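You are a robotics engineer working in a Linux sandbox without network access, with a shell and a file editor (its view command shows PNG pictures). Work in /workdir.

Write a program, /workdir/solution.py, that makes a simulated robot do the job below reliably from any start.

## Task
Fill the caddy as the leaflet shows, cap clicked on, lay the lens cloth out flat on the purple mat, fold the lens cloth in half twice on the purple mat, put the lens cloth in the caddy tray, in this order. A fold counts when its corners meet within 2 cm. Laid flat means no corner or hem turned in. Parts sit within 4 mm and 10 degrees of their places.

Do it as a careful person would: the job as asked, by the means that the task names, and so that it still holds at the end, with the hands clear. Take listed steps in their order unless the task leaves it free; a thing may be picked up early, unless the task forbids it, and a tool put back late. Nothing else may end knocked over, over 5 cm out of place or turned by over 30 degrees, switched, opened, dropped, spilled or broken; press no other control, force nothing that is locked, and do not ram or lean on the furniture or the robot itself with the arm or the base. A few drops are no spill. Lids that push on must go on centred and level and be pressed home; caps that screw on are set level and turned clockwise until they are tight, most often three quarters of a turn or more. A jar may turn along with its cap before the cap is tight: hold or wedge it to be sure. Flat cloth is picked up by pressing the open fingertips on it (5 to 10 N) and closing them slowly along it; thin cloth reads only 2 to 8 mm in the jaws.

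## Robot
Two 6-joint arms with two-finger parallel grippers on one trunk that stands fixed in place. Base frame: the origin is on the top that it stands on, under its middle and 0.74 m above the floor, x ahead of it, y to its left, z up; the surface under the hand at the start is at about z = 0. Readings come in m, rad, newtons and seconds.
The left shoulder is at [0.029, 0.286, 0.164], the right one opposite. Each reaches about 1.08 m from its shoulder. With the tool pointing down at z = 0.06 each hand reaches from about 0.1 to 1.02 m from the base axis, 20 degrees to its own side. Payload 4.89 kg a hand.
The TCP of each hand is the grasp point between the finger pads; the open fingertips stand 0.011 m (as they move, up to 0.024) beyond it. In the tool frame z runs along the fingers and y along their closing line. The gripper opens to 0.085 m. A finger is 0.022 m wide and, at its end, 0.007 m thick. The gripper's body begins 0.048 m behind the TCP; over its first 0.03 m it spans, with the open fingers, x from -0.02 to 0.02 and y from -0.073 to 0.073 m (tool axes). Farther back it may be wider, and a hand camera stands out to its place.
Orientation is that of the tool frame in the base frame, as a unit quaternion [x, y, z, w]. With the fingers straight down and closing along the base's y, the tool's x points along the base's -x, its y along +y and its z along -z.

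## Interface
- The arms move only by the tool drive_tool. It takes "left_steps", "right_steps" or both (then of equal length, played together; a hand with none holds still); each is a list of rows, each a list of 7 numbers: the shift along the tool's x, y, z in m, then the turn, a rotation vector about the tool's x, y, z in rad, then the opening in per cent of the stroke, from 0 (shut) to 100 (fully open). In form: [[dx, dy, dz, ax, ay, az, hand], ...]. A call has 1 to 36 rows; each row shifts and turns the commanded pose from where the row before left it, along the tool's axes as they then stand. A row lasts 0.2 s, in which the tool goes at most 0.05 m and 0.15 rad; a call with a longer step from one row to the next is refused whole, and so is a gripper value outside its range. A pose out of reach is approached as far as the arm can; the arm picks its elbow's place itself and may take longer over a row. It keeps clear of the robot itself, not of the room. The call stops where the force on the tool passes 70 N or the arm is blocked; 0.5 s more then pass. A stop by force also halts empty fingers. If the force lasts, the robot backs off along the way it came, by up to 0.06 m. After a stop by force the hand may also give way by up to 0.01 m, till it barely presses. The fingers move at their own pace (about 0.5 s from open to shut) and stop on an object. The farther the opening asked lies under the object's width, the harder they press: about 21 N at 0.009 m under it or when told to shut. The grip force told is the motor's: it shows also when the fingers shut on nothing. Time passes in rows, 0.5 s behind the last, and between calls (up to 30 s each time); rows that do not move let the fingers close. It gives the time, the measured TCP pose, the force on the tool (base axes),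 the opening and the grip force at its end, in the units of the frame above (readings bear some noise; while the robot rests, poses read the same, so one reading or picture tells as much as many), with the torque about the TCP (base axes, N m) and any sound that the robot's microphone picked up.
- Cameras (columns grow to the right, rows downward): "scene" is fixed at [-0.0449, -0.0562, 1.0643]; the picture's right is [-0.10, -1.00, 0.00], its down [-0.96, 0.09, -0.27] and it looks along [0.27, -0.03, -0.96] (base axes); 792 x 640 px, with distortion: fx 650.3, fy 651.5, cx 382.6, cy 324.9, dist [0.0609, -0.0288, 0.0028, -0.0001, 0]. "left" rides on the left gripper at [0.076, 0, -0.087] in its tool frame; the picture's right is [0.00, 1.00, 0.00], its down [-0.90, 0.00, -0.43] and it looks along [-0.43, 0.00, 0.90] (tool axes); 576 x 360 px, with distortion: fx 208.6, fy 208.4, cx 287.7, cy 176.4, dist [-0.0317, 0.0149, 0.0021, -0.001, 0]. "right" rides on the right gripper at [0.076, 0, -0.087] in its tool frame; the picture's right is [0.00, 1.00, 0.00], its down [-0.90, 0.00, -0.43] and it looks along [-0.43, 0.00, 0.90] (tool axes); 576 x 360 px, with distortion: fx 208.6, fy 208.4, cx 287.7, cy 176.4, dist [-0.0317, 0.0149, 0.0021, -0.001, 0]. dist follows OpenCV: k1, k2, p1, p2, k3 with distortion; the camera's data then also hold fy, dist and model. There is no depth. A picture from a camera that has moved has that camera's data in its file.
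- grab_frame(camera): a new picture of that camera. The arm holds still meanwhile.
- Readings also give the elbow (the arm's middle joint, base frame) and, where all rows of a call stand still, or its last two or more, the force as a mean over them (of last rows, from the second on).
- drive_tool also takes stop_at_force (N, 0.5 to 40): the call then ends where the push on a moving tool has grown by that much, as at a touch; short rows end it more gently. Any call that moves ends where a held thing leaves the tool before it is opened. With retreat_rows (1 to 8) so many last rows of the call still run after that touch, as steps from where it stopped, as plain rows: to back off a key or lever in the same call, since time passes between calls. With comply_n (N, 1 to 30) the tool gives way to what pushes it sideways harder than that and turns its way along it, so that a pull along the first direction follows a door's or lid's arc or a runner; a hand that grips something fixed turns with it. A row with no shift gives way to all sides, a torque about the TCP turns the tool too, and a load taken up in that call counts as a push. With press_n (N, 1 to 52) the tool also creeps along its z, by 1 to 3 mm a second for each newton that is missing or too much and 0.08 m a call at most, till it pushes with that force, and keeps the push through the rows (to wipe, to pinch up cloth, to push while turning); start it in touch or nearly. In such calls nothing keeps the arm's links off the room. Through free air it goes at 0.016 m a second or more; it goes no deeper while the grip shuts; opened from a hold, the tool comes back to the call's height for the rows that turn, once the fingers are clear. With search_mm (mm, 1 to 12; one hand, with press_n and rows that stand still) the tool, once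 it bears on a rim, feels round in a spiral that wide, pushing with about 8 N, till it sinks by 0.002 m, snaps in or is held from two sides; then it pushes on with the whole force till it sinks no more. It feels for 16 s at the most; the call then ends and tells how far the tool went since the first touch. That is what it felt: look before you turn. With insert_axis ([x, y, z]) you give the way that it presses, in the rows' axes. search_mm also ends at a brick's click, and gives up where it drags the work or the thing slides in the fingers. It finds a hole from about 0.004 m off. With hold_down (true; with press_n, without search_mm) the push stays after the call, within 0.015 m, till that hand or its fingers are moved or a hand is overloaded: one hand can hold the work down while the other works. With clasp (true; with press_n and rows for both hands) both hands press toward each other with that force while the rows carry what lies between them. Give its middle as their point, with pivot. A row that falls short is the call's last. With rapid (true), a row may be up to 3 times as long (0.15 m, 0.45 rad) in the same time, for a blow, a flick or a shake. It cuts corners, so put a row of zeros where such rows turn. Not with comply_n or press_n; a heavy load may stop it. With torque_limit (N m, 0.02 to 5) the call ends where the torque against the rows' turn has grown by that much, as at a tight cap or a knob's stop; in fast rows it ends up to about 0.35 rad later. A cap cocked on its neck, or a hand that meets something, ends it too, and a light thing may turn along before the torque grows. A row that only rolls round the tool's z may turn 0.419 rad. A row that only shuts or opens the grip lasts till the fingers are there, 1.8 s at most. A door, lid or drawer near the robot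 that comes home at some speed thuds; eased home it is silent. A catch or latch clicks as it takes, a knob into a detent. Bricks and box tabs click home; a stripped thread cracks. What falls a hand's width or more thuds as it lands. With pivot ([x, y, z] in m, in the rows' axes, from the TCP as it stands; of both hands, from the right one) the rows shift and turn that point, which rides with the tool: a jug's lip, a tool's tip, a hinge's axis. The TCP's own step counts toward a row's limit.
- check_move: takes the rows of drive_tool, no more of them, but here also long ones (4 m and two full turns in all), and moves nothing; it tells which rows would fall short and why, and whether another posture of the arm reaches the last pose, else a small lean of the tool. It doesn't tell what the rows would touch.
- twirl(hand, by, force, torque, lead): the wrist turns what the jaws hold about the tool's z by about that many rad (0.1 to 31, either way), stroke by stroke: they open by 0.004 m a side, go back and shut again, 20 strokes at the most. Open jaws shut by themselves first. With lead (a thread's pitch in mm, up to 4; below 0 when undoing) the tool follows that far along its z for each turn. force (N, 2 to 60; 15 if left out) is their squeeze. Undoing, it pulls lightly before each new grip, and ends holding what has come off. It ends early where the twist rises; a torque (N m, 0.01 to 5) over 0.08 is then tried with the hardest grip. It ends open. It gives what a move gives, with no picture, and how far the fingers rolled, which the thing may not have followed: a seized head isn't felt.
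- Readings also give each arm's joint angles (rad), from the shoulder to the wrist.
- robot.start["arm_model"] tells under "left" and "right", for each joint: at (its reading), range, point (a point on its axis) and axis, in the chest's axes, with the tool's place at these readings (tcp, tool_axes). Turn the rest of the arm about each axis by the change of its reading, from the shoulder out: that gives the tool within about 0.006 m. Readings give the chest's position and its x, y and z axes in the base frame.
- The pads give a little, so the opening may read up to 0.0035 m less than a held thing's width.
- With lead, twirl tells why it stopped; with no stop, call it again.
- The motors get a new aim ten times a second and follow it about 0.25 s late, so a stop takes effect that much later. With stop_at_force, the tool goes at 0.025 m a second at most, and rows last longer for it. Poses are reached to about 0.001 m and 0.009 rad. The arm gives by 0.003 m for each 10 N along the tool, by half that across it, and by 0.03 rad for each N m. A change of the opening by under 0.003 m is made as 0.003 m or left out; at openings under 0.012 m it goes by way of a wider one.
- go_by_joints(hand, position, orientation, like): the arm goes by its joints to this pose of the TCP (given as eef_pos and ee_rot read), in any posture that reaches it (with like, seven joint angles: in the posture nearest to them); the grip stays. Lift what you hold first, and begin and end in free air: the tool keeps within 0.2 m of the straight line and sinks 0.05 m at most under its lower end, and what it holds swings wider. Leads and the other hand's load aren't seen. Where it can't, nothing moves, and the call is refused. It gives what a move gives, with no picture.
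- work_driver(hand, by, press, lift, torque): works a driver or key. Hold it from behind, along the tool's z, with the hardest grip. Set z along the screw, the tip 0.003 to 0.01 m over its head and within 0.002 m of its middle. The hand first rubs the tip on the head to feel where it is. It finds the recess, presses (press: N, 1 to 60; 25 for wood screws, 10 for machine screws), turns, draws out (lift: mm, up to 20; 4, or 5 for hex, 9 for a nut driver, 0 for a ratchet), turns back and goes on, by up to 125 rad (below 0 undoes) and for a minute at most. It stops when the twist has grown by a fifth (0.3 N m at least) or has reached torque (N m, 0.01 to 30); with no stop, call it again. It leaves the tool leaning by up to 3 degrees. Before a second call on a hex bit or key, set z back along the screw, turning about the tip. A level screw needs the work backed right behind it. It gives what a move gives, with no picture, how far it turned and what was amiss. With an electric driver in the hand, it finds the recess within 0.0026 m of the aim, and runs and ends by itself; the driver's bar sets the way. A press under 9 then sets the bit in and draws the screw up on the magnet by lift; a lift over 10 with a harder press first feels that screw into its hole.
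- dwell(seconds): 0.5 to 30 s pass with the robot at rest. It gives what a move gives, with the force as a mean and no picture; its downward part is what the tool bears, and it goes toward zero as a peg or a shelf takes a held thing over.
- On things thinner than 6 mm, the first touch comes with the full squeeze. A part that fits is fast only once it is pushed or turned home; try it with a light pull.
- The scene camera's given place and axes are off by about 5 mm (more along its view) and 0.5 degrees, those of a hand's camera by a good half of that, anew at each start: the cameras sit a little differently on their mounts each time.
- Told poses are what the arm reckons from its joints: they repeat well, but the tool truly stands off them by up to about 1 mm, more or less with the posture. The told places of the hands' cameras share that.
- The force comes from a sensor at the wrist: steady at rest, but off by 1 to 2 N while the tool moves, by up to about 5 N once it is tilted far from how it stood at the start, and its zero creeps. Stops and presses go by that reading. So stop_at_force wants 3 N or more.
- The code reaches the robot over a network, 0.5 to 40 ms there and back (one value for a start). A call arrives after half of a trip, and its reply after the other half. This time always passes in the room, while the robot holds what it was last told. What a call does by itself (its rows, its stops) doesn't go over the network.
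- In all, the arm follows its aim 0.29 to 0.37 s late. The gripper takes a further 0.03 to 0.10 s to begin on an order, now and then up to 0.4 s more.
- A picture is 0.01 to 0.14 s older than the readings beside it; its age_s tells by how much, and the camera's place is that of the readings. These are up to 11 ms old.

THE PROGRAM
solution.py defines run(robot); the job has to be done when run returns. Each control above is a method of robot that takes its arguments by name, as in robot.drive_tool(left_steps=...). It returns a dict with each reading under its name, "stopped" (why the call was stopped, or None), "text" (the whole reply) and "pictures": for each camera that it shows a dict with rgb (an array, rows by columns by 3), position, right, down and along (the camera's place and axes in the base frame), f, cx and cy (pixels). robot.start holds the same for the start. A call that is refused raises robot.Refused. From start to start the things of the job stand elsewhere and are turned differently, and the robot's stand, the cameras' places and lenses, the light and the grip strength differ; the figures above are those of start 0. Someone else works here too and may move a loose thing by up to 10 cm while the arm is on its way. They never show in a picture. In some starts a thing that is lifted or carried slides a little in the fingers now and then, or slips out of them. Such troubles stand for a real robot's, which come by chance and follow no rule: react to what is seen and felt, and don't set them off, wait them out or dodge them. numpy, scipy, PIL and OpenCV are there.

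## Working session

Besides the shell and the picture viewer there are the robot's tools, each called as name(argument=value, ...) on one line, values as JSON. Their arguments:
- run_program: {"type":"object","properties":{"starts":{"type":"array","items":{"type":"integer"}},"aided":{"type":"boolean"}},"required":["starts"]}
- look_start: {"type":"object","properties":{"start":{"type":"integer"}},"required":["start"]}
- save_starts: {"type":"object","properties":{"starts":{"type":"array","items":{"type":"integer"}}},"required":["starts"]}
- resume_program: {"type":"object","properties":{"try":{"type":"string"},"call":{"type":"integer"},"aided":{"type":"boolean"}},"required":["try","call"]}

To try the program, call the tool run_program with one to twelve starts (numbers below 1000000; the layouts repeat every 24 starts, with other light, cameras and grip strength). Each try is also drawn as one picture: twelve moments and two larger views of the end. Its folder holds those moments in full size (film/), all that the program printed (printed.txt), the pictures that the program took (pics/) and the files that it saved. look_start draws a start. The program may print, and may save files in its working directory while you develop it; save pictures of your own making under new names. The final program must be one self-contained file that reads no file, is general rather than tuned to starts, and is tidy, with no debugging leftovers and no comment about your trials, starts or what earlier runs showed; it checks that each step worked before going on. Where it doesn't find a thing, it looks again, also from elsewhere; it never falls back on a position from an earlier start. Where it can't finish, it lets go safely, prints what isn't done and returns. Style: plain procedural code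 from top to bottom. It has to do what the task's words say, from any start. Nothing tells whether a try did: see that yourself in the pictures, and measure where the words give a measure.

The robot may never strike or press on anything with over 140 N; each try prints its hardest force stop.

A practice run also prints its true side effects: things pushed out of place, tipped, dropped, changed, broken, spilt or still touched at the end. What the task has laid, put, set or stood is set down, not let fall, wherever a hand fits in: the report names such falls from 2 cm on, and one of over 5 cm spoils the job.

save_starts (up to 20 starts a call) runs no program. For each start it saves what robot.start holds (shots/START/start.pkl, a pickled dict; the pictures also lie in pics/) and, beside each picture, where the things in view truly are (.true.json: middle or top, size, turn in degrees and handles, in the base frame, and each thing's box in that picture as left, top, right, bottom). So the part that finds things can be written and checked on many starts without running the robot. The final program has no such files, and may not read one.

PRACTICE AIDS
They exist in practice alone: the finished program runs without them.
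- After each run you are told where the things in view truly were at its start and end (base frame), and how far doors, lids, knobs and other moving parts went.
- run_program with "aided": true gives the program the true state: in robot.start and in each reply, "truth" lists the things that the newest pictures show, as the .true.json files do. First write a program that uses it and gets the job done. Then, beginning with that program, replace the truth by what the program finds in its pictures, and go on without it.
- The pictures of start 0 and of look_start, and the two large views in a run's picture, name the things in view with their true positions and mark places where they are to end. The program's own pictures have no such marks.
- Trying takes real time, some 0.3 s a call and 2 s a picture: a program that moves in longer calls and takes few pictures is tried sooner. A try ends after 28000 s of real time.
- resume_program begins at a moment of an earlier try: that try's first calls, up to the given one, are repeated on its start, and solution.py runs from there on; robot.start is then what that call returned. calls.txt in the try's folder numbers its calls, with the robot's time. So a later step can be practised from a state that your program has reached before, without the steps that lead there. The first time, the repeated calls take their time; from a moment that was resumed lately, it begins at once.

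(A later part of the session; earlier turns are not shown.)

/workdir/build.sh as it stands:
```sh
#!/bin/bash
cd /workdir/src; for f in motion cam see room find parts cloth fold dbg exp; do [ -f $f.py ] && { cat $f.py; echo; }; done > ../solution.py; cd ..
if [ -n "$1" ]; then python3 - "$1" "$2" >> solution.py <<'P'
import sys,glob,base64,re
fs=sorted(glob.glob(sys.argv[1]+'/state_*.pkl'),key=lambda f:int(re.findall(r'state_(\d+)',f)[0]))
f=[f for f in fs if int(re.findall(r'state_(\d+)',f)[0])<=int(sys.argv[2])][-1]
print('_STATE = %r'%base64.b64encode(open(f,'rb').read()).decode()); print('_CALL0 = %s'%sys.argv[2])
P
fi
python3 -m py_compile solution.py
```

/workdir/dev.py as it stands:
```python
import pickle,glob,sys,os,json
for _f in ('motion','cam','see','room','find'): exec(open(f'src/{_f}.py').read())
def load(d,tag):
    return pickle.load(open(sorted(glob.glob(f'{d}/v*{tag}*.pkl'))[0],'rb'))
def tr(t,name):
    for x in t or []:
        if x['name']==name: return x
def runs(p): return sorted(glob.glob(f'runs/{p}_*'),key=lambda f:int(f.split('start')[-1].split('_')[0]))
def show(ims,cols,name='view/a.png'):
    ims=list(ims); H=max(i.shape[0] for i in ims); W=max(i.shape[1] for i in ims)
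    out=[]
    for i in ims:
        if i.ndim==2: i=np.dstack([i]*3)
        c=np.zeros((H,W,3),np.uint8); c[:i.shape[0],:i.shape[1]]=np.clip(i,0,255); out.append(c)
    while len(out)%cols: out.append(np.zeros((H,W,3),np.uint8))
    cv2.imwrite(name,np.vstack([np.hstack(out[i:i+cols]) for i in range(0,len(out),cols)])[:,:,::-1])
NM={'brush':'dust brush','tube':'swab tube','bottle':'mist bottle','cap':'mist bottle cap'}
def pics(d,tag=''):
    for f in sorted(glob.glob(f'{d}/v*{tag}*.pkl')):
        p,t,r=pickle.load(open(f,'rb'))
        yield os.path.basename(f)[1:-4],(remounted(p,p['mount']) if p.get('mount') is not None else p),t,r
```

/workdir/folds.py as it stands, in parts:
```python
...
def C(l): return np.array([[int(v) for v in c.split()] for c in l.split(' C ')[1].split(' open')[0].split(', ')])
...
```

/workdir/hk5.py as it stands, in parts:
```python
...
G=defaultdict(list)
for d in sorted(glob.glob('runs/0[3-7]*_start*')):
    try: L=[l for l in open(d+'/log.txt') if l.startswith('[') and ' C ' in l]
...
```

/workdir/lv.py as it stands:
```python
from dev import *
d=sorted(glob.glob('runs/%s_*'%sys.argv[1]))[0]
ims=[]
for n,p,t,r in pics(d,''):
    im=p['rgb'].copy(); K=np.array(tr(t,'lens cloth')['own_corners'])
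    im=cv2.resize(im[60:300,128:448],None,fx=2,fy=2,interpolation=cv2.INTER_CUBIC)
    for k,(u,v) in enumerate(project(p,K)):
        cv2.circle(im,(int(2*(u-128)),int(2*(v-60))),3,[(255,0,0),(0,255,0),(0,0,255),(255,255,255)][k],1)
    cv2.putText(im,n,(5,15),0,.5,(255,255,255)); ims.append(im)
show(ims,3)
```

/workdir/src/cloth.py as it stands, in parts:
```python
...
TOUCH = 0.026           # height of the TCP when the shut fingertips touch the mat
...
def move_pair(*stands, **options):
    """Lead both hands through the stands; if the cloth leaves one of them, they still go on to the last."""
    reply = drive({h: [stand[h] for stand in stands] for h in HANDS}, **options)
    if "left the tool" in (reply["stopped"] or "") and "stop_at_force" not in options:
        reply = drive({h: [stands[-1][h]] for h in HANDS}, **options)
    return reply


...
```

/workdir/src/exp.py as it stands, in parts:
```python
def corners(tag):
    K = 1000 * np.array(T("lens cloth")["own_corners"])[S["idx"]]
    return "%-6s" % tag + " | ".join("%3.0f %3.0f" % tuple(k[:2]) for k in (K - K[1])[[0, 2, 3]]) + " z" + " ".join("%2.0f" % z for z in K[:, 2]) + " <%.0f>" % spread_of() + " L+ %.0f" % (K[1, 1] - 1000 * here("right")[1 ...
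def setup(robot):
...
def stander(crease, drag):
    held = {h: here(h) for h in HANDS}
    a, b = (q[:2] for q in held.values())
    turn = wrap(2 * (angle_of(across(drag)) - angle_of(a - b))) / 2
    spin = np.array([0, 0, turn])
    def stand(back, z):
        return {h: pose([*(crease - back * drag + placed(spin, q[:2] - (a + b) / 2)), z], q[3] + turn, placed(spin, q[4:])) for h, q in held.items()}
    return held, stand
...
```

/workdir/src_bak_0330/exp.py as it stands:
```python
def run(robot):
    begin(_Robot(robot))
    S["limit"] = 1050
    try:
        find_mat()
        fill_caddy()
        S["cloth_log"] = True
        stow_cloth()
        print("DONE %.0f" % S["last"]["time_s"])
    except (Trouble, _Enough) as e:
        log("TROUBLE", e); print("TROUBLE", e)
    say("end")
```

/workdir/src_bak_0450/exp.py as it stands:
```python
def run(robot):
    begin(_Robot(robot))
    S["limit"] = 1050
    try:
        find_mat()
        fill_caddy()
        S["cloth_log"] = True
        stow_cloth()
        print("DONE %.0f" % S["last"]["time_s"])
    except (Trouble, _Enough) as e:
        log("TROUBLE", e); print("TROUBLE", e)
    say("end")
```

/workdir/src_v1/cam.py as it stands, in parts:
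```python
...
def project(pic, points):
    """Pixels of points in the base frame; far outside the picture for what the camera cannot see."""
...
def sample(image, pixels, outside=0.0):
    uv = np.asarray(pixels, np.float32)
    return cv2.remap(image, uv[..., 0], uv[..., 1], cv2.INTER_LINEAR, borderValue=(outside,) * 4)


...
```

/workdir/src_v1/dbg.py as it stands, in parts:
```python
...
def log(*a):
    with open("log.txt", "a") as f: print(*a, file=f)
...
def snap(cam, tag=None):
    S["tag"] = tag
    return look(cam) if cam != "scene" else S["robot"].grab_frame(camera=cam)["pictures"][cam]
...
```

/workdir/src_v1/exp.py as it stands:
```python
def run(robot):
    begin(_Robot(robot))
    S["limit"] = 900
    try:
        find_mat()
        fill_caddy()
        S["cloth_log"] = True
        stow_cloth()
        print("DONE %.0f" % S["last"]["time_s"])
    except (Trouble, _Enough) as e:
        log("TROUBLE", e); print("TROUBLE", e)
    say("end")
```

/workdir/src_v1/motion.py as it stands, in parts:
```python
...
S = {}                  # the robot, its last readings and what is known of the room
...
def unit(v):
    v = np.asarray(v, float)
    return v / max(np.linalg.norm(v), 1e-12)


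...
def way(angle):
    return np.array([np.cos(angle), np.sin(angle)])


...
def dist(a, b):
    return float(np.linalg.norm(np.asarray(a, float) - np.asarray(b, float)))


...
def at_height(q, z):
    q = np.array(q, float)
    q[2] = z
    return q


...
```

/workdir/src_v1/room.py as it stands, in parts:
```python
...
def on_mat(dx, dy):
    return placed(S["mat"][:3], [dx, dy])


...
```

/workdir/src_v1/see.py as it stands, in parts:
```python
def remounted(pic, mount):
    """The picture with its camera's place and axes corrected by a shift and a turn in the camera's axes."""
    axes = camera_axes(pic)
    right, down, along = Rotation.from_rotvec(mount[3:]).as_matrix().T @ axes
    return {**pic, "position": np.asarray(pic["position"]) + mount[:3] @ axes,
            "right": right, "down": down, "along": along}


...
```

View /workdir/view/a.png

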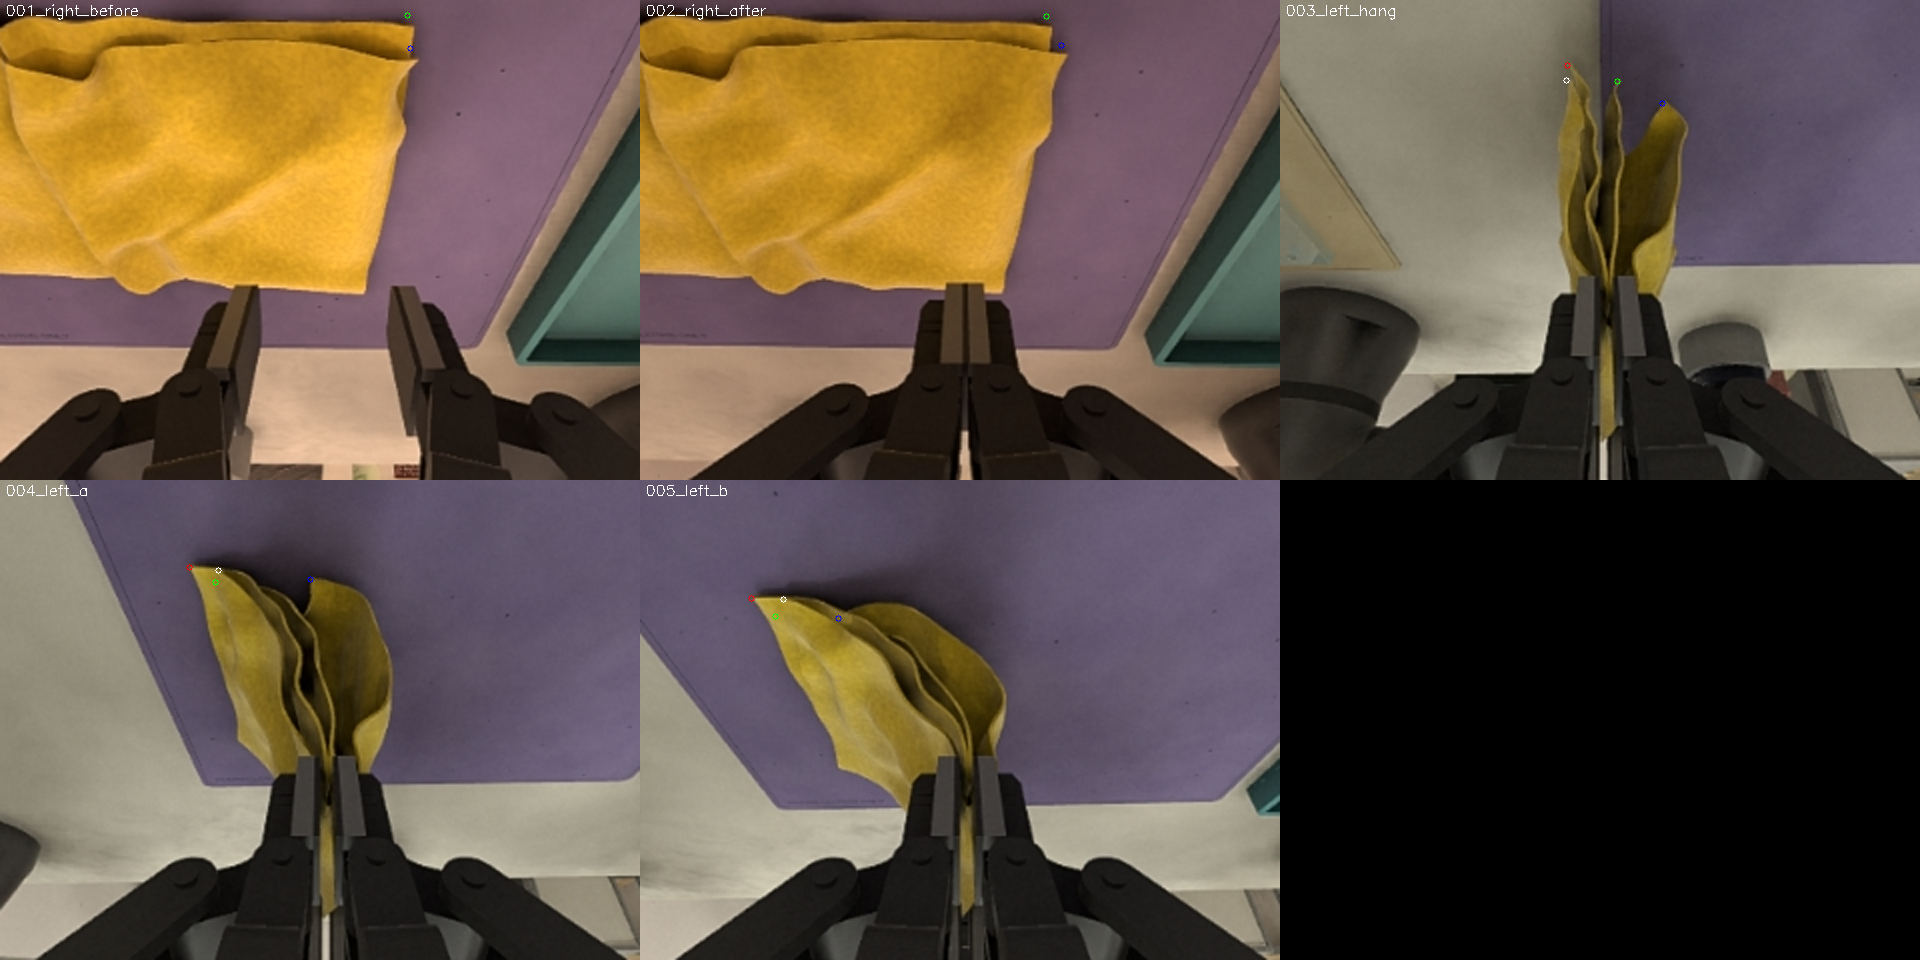

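```bash
cd /workdir && cat >> exp_base.py <<'E'
def tilted(stand, drag):
    def f(back, z, tilt=0.0):
        return {h: q + np.array([0, 0, 0, 0, *(tilt * drag)]) for h, q in stand(back, z).items()}
    return f
E
cat exp_base.py > src/exp.py; cat >> src/exp.py <<'E'
def run(robot):
    setup(robot)
    drag = way(S["mat"][2] - np.pi / 2); sweep = 0.24
    held, stand = stander(on_mat(-0.02, -0.06), drag); stand = tilted(stand, drag)
    move_pair({h: at_height(q, 0.17) for h, q in held.items()}, stand(sweep, 0.17, 0.6), step=0.025, hold=2); print(corners("hang")); snap("left", "hang")
    move_pair(stand(sweep - 0.03, 0.145, 0.6), stand(sweep - 0.1, 0.125, 0.6), step=0.03, hold=2); print(corners("a")); snap("left", "a")
    move_pair(stand(sweep - 0.15, 0.105, 0.6), step=0.015, hold=2); print(corners("b")); snap("left", "b")
    move_pair(stand(0.03, 0.055, 0.5), step=0.015); print(corners("c"))
    move_pair(stand(0.0, TOUCH + 0.005), step=0.015); print(corners("laid"))
E
./build.sh
```

```text
(no output)
```

resume_program(try="runs/071_start115", call=282, aided=true)

```text
start 115: the program ran to its end; ended at 532 s after 8 calls; force stops 0; side effects: polishing cloth is still touched; picture: runs/079_start115/film.png
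truly, at the start (base frame, m): dust brush middle [0.118, 0.187, 0.007], turned 9.0 degrees; swab tube middle [0.32, 0.17, 0.036], turned 148.0 degrees; mist bottle middle [0.549, 0.225, 0.05], turned 96.0 degrees; mist bottle cap middle [0.267, 0.285, 0.013], turned -67.0 degrees; lens cloth middle [-0.029, 0.253, 0.019], its own corners [[0.06, 0.197, 0.001], [0.061, 0.273, 0.013], [-0.104, 0.279, -0.012], [-0.083, 0.165, 0.001]], 26% lying open; purple mat top [0.33, -0.04, 0.002], turned -90.0 degrees; caddy tray top [0.272, -0.332, 0.004], turned -90.0 degrees; leaflet middle [0.597, -0.407, 0.133], turned -89.0 degrees; thumb nut middle [0.435, 0.44, 0.009], turned -90.0 degrees; top pad middle [0.37, 0.415, 0.006], turned -90.0 degrees; thumb nut middle [0.435, 0.492, 0.009], turned -90.0 degrees; cleaning caddy middle [0.3, -0.332, 0.01], turned -90.0 degrees; thumb nut middle [0.435, 0.544, 0.009], turned -90.0 degrees; pressure plate middle [0.245, 0.43, 0.02], turned -90.0 degrees; new screen middle [0.37, 0.558, 0.01], turned -90.0 degrees; leaflet middle [0.586, 0.63, 0.133], turned -90.0 degrees
truly, at the end (base frame, m): dust brush middle [0.394, -0.333, 0.022], turned -90.0 degrees; swab tube middle [0.393, -0.407, 0.04], turned 88.0 degrees; mist bottle middle [0.394, -0.256, 0.054], turned 51.0 degrees; mist bottle cap middle [0.394, -0.256, 0.094], turned -126.0 degrees; lens cloth middle [0.304, -0.046, 0.009], its own corners [[0.375, 0.024, 0.007], [0.36, 0.022, 0.003], [0.368, -0.024, 0.005], [0.369, 0.017, 0.011]], 25% lying open; purple mat top [0.33, -0.04, 0.002], turned -90.0 degrees; caddy tray top [0.272, -0.332, 0.004], turned -90.0 degrees; cleaning caddy middle [0.3, -0.332, 0.01], turned -90.0 degrees; leaflet middle [0.597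, -0.407, 0.133], turned -89.0 degrees
held   -3 -11 | -12 -242 | -23 -244 z12  8  6  6 <245> L+ 118 w 1.9 1.9
hang   -6  10 | -11 -15 |  -6 -15 z34 23 22 44 <25> L+ -21
a      -6  -1 | -10 -18 |  -8 -16 z32 21 20 42 <21> L+ -20
b      -7  -5 | -11 -14 |  -9 -63 z10  7  3 15 <64> L+ 70
c      -6  -6 | -11 -10 |  -4 -59 z11  7  3  6 <59> L+ 105
laid   -6  -7 | -15  -2 |  -7 -48 z11  7  3  5 <49> L+ 123
```

```bash
cd /workdir; python3 lv.py 079
```

```text
(no output)
```

View /workdir/view/a.png

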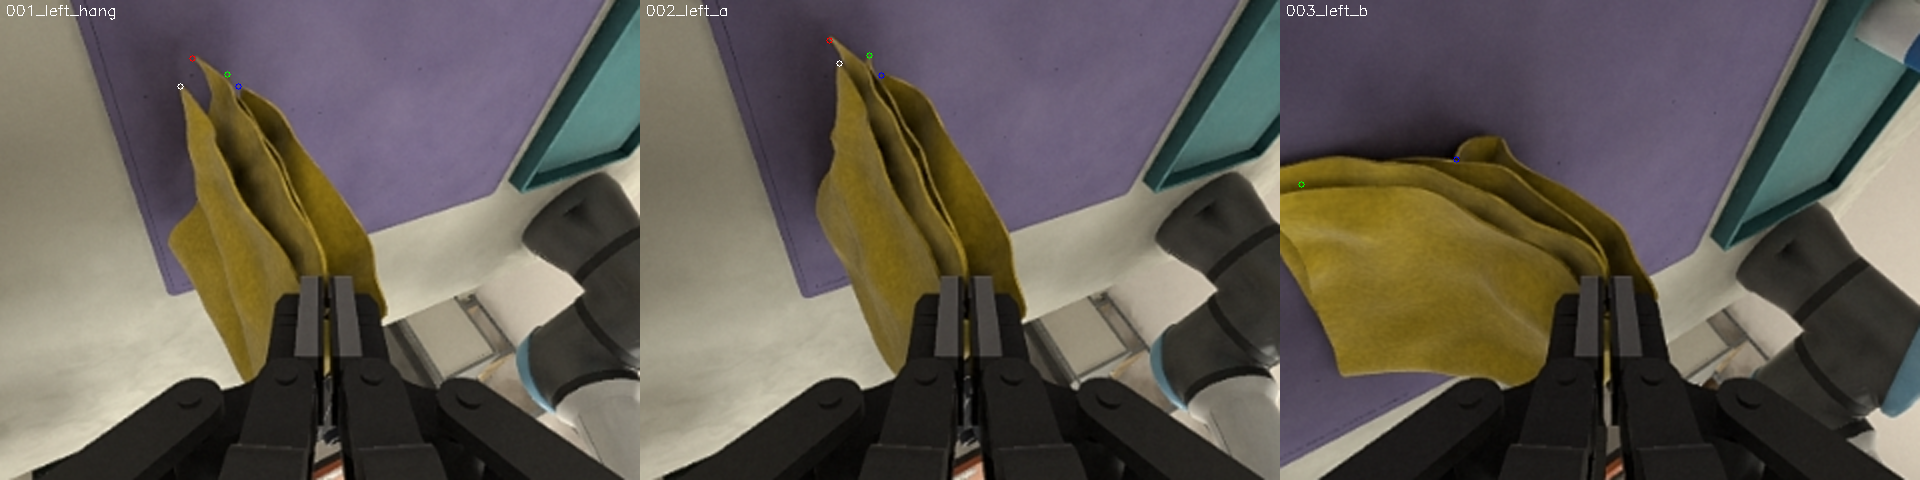

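```bash
cd /workdir && cat runs/079_start115/log.txt | head; cat skims.py; python3 skims.py 069 | head -40
```

```text
exec(open('dev.py').read())
from folds import C,sp
def passes(p):
  for d in runs(p):
    P=list(pics(d,'left_[ab]')); idx=None; n=0; last=''
    for l in open(d+'/log.txt'):
        tag=l[1:l.find(']')] if l.startswith('[') else ''
        if ' C ' not in l: continue
        if tag=='strip':
            K=C(l); o=np.argsort(K[:,1]); idx=[*o[2:][np.argsort(K[o[2:],0])],*o[:2][np.argsort(K[o[:2],0])][::-1]]
        if tag=='held': k=0
        if tag=='hang2': cur=dict(id=d.split('start')[-1]+l.split()[1],k=k,hang=C(l)[idx],y=int(l.split(' l ')[1].split()[1])); k+=1
        if tag in('skim_a','skim_b'): cur[tag[-1]]=C(l)[idx]; cur['p'+tag[-1]]=P[n]; n+=1
        if tag=='laid2': cur['laid']=C(l)[idx]; yield cur
if __name__=='__main__':
    A=list(passes('069')); pickle.dump(A,open('/tmp/pass.pkl','wb')); ims=[]
    for c in A:
        if c['k']: continue
        f=lambda K:' '.join('%3d'%v for v in (K-K[1])[[2,3],:2].ravel())
        print(c['id'],'hang',*['%3d/%2d'%(h[1]-c['y'],h[2]) for h in c['hang']],'|a',f(c['a']),'|b',f(c['b']),'|l',f(c['laid']),'<%d>'%sp(c['laid'],2))
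        for t in 'ab':
            n,q,tt,r=c['p'+t]; K=np.array(tr(tt,'lens cloth')['own_corners'])
            big=cv2.resize(q['rgb'][70:215,165:325],None,fx=1.5,fy=1.5,interpolation=cv2.INTER_CUBIC)
            for k in K:
                u=(project(q,k)-[165,70])*1.5; cv2.circle(big,(int(u[0]),int(u[1])),1,(255,0,0),-1)
            cv2.putText(big,c['id']+t,(5,15),0,0.5,(255,255,255),1); ims.append(big)
    show(ims,6)
103#250 hang  33/31   7/21  -3/20 -21/34 |a  -6  -8  -5 -51 |b  -5  -4  -4 -38 |l  -2   0  -3 -11 <11>
104#199 hang  20/28  22/25  -4/29  -4/31 |a -26 -29 -24 -30 |b -19 -25 -26 -18 |l -21   2 -28   1 <28>
104#354 hang  17/26  17/22 -20/23 -24/28 |a   0 -13 -11 -31 |b   1  -8 -10 -25 |l   9   1  -1  -4 <16>
105#247 hang  31/30 -57/ 3 -94/ 8   1/30 |a   1 -38  90 -13 |b   4 -43  92 -34 |l  53 -19 147 -57 <166>
105#438 hang   6/42   2/39 -29/25 -43/28 |a -66  -9 -97 -23 |b -70   3 -85 -15 |l -74  15 -87  14 <88>
106#210 hang  17/30  14/22 -11/20 -11/25 |a  -1  -3 -15 -32 |b  -3  -2 -17 -17 |l   3  -1  -6  -8 <13>
106#370 hang  31/27  14/21   1/22  -6/21 |a  -7  -8 -18 -25 |b  -7  -7 -15 -20 |l  -8  -1 -15  -1 <22>
107#255 hang  29/29  23/21 -16/23 -14/26 |a  -9  -6 -13 -33 |b -10  -6 -11 -29 |l  -6  -1  -5 -10 <17>
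108#235 hang  19/27  20/26  -1/19  -7/24 |a   2  -5   3 -36 |b  -2  -3   2 -27 |l  -1   3  -1  -1 <7>
109#257 hang  22/31  18/21  -8/21 -17/23 |a  -3  -7 -13 -29 |b  -4  -6  -6 -25 |l  -2  -2  -1 -15 <15>
110#249 hang  16/36  18/19  -9/21 -25/32 |a -16  -8  -5 -50 |b -19  -5  -6 -31 |l -15  -1  -6  -8 <16>
110#427 hang  31/29  41/35  -6/18  -7/31 |a   0 -17  -2 -41 |b  -2  -3  -1 -25 |l   3   8   3  -3 <15>
111#277 hang  24/27  13/15 -12/16  -9/21 |a   0  -5   0 -42 |b   0  -5   2 -29 |l   3  -2   2  -7 <7>
112#225 hang  25/27  30/25   0/22 -20/26 |a  -4 -10 -16 -41 |b  -2  -9 -17 -23 |l   3  -1 -10  -4 <13>
113#204 hang  18/24  15/20 -12/18  -7/25 |a  -8  -5 -14 -29 |b  -9  -6  -9 -28 |l  -3   0  -3  -9 <9>
114#226 hang  22/28  19/22 -13/20 -15/28 |a  -1 -12 -13 -39 |b  -1  -4 -11 -22 |l   9   0  -2  -9 <16>
114#363 hang  33/34  -3/18  -3/21 -25/30 |a  -5 -11  -7 -49 |b  -6 -10  -4 -30 |l  -3  -3   1 -12 <12>cat: runs/079_start115/log.txt: No such file or directory
```

```bash
cd /workdir && python3 - <<'E'
import pickle,numpy as np
A=pickle.load(open('/tmp/pass.pkl','rb'))
for c in A:
    f=lambda K:'%3d %3d z%2d/%2d'%(*(K[3]-K[2])[:2],K[3,2],K[2,2])
    print('%-8s'%c['id'],c['k'],'hang',f(c['hang']),'|a',f(c['a']),'|b',f(c['b']),'|l',f(c['laid']))
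E
```

```text
103#250  0 hang  -9 -18 z34/20 |a   1 -43 z 3/ 3 |b   1 -34 z 3/ 3 |l  -1 -11 z 3/ 3
103#256  1 hang  -6 -21 z26/17 |a -11 -43 z 3/ 3 |b  -5 -31 z 3/ 3 |l  -9  -7 z 3/ 3
103#262  2 hang   0 -20 z26/10 |a   0 -46 z 3/ 3 |b   2 -30 z 3/ 3 |l   1 -15 z 3/ 3
104#199  0 hang   3   0 z31/29 |a   2  -1 z 3/ 3 |b  -7   7 z 3/ 3 |l  -7  -1 z10/ 7
104#205  1 hang  -4   1 z20/25 |a  -8  16 z 3/ 3 |b -10  16 z 3/ 4 |l  -6   3 z 5/ 3
104#211  2 hang  -5   2 z21/27 |a  -8  18 z 3/ 3 |b -11  17 z 3/ 3 |l  -6   2 z 6/ 4
104#354  0 hang -13  -4 z28/23 |a -11 -18 z 3/ 3 |b -11 -17 z 3/ 3 |l -10  -5 z 3/ 6
104#360  1 hang -13  -8 z22/16 |a -15 -20 z 3/ 4 |b -14 -16 z 3/ 4 |l -12  -6 z 3/ 6
104#366  2 hang -14  -7 z24/17 |a -11 -24 z 3/ 4 |b -11 -19 z 3/ 4 |l -11  -6 z 3/ 6
105#247  0 hang  77  95 z30/ 8 |a  89  25 z11/ 8 |b  88   9 z12/ 3 |l  94 -38 z 9/ 3
105#253  1 hang 101  92 z31/14 |a 111  21 z11/16 |b 114   0 z12/12 |l 114 -58 z10/ 6
105#259  2 hang 108  69 z32/ 8 |a 122 -14 z12/ 3 |b 121 -37 z11/ 3 |l 117 -25 z12/19
105#438  0 hang -30 -14 z28/25 |a -31 -14 z 3/ 3 |b -15 -18 z 6/ 3 |l -13  -1 z 5/ 4
105#444  1 hang -24 -13 z22/24 |a -15 -13 z 3/ 3 |b -15 -11 z 3/ 3 |l -17   5 z 6/ 6
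105#450  2 hang -18  -9 z21/22 |a -12  -9 z 3/ 3 |b -11  -9 z 3/ 3 |l -10   2 z 7/ 6
106#210  0 hang -15   0 z25/20 |a -14 -29 z 3/ 3 |b -14 -15 z 3/ 3 |l  -9  -7 z 3/ 3
106#216  1 hang  -8 -15 z27/15 |a  -4 -35 z 3/ 3 |b  -3 -26 z 3/ 3 |l  -3  -8 z 3/ 3
106#222  2 hang  -7  -1 z27/18 |a  -5 -28 z 3/ 3 |b  -3 -23 z 3/ 3 |l  -2  -7 z 3/ 3
106#370  0 hang -14  -7 z21/22 |a -11 -17 z 3/ 3 |b  -8 -13 z 3/ 3 |l  -7   0 z 3/ 4
106#376  1 hang -11  -1 z20/21 |a  -7 -13 z 3/ 3 |b  -7  -9 z 3/ 3 |l  -6   0 z 3/ 4
106#382  2 hang -11   0 z21/21 |a  -6 -13 z 3/ 3 |b  -7  -9 z 3/ 3 |l  -6   0 z 3/ 4
107#255  0 hang -11   2 z26/23 |a  -4 -27 z 3/ 3 |b  -1 -23 z 6/ 3 |l   1  -9 z 4/ 5
107#261  1 hang  -5  -1 z23/19 |a  -1 -16 z 5/ 3 |b   1 -14 z 4/ 3 |l   0  -4 z 4/ 6
107#267  2 hang  -4  -1 z25/23 |a  -1 -12 z 3/ 3 |b  -1 -11 z 4/ 3 |l  -1  -3 z 4/ 6
108#235  0 hang -10  -6 z24/19 |a   1 -31 z 4/ 3 |b   4 -24 z 8/ 3 |l   0  -4 z 4/ 8
108#241  1 hang  -2  -3 z21/17 |a   3 -20 z 5/ 3 |b   4 -18 z 4/ 3 |l   1  -3 z 4/ 8
108#247  2 hang  -3  -2 z19/16 |a   0 -25 z 5/ 3 |b   4 -18 z 4/ 3 |l   0  -1 z 6/ 8
109#257  0 hang -14  -9 z23/21 |a -10 -22 z 3/ 4 |b  -2 -19 z 5/ 3 |l   1 -13 z 3/ 5
109#263  1 hang  -8  -5 z23/20 |a  -2 -22 z 3/ 3 |b   2 -19 z 5/ 3 |l   3 -12 z 3/ 6
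109#269  2 hang  -9  -6 z21/19 |a  -1 -20 z 3/ 3 |b   3 -18 z 4/ 3 |l   1 -12 z 3/ 7
110#249  0 hang   1 -16 z32/21 |a  11 -42 z 3/ 3 |b  13 -26 z 3/ 3 |l   9  -7 z 3/ 3
110#255  1 hang  15  -5 z27/13 |a  17 -24 z 3/ 3 |b  18 -20 z 3/ 3 |l  20 -14 z 3/ 3
110#261  2 hang  73  69 z26/ 5 |a  75  10 z 3/ 5 |b  80 -13 z 3/ 3 |l 106 -41 z 3/ 3
110#427  0 hang  -6  -1 z31/18 |a  -2 -24 z 8/ 3 |b   1 -22 z 6/ 3 |l   0 -11 z 5/ 6
110#433  1 hang   1  -5 z33/14 |a   2 -26 z 8/ 3 |b   5 -26 z 7/ 3 |l   2 -13 z 6/ 5
110#439  2 hang   3 -13 z32/13 |a   6 -35 z 8/ 3 |b   5 -30 z 8/ 3 |l   2 -13 z 6/ 5
111#277  0 hang -11   3 z21/16 |a   0 -37 z 3/ 3 |b   2 -24 z 3/ 3 |l  -1  -5 z 3/ 4
111#283  1 hang   2  -1 z27/14 |a   4 -23 z 3/ 3 |b   6 -21 z 3/ 3 |l   4 -10 z 3/ 3
111#289  2 hang   3  -2 z26/14 |a   4 -21 z 3/ 3 |b   5 -18 z 3/ 3 |l   5 -11 z 3/ 4
112#225  0 hang -10 -20 z26/22 |a -12 -31 z 3/ 3 |b -15 -14 z 3/ 3 |l -13  -3 z 3/ 5
112#231  1 hang -12 -13 z24/21 |a  -9 -17 z 3/ 3 |b -10 -15 z 3/ 3 |l -11  -5 z 3/ 7
112#237  2 hang -10 -13 z26/22 |a  -9 -17 z 3/ 3 |b  -9 -16 z 3/ 3 |l  -9  -6 z 3/ 6
113#204  0 hang -12   5 z25/18 |a  -6 -24 z11/ 3 |b   0 -22 z 4/ 3 |l   0  -9 z 3/ 3
113#210  1 hang  -3   0 z23/14 |a   0 -19 z 6/ 3 |b   2 -20 z 3/ 3 |l   0 -10 z 3/ 4
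113#216  2 hang  -3  -1 z24/14 |a   0 -20 z 6/ 3 |b   1 -18 z 3/ 3 |l   1 -11 z 4/ 3
114#226  0 hang -10  -2 z28/20 |a -12 -27 z 3/ 3 |b -10 -18 z 3/ 3 |l -11  -9 z 3/ 5
114#232  1 hang -11  -2 z24/14 |a  -9 -24 z 3/ 3 |b -10 -19 z 3/ 3 |l -10  -9 z 3/ 6
114#238  2 hang  -9   0 z26/16 |a  -8 -26 z 3/ 3 |b  -8 -21 z 3/ 3 |l  -8 -12 z 3/ 7
114#363  0 hang  -3 -22 z30/21 |a  -2 -38 z 3/ 5 |b   2 -20 z 3/ 5 |l   4  -9 z 3/ 9
114#369  1 hang   3 -26 z26/18 |a   6 -19 z 3/ 4 |b   6 -18 z 3/ 4 |l   4 -10 z 3/10
114#375  2 hang  -2 -17 z24/21 |a   2 -16 z 3/ 5 |b   3 -14 z 3/ 4 |l   3  -8 z 3/11
```

```bash
cd /workdir && cat > hk6.py <<'E'
from dev import *
from folds import C,sp
import re
out=[]
for d in sorted(glob.glob('runs/0[3-7]*_start*')):
    if int(d[5:8])<39 or not os.path.exists(d+'/log.txt'): continue
    L=[l for l in open(d+'/log.txt') if l.startswith('[') and ' C ' in l]
    tags=[l[1:l.find(']')] for l in L]
    fs=sorted(glob.glob(d+'/v*.pkl')); fars=[i for i,f in enumerate(fs) if f.endswith('_far.pkl')]
    n=-1; flat=None
    for i,t in enumerate(tags):
        K=C(L[i])
        if t=='far': flat=K; n+=1
        if t=='strip' and tags[i-1].startswith('laid') and flat is not None and n<len(fars):
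            near=np.argsort(flat[:,0])[:2]
            for k in near: out.append(dict(above=fs[fars[n]-1],far=fs[fars[n]],k=k,flat=flat,z=K[k,2],id=d[5:8]+'_'+d.split('start')[-1]))
pickle.dump(out,open('/tmp/lc.pkl','wb')); print(len(out))
def crop(o):
    p,t,r=pickle.load(open(o['above'],'rb')); p=remounted(p,p['mount'])
    F=o['flat']/1000; k=o['k']; c=F[k,:2]; a,b=unit(F[(k+1)%4,:2]-c),unit(F[k-1,:2]-c)
    s=np.arange(-0.012,0.07,0.0005); g=c+s[:,None,None]*a+s[None,:,None]*b
    im=sample(p['rgb'],project(p,np.dstack([g,np.full(g.shape[:2],0.004)])))
    ret=[dist(F[k,:2],F[j%4,:2]) for j in (k+1,k-1,k+2)]
    cv2.putText(im,'%d>%d %d %d %d'%(o['flat'][k,2],o['z'],*[1000*x for x in ret]),(2,12),0,.4,(255,255,255)); return im
A=[o for o in out if o['z']>=10]; B=[o for o in out if o['z']<=3 and o['flat'][o['k'],2]<=4]
print(len(A),len(B))
show([crop(o) for o in A]+[np.zeros((5,5,3))]*((-len(A))%10)+[crop(o) for o in B[:30]],10)
E
python3 hk6.py
```

```text
128
15 24
```

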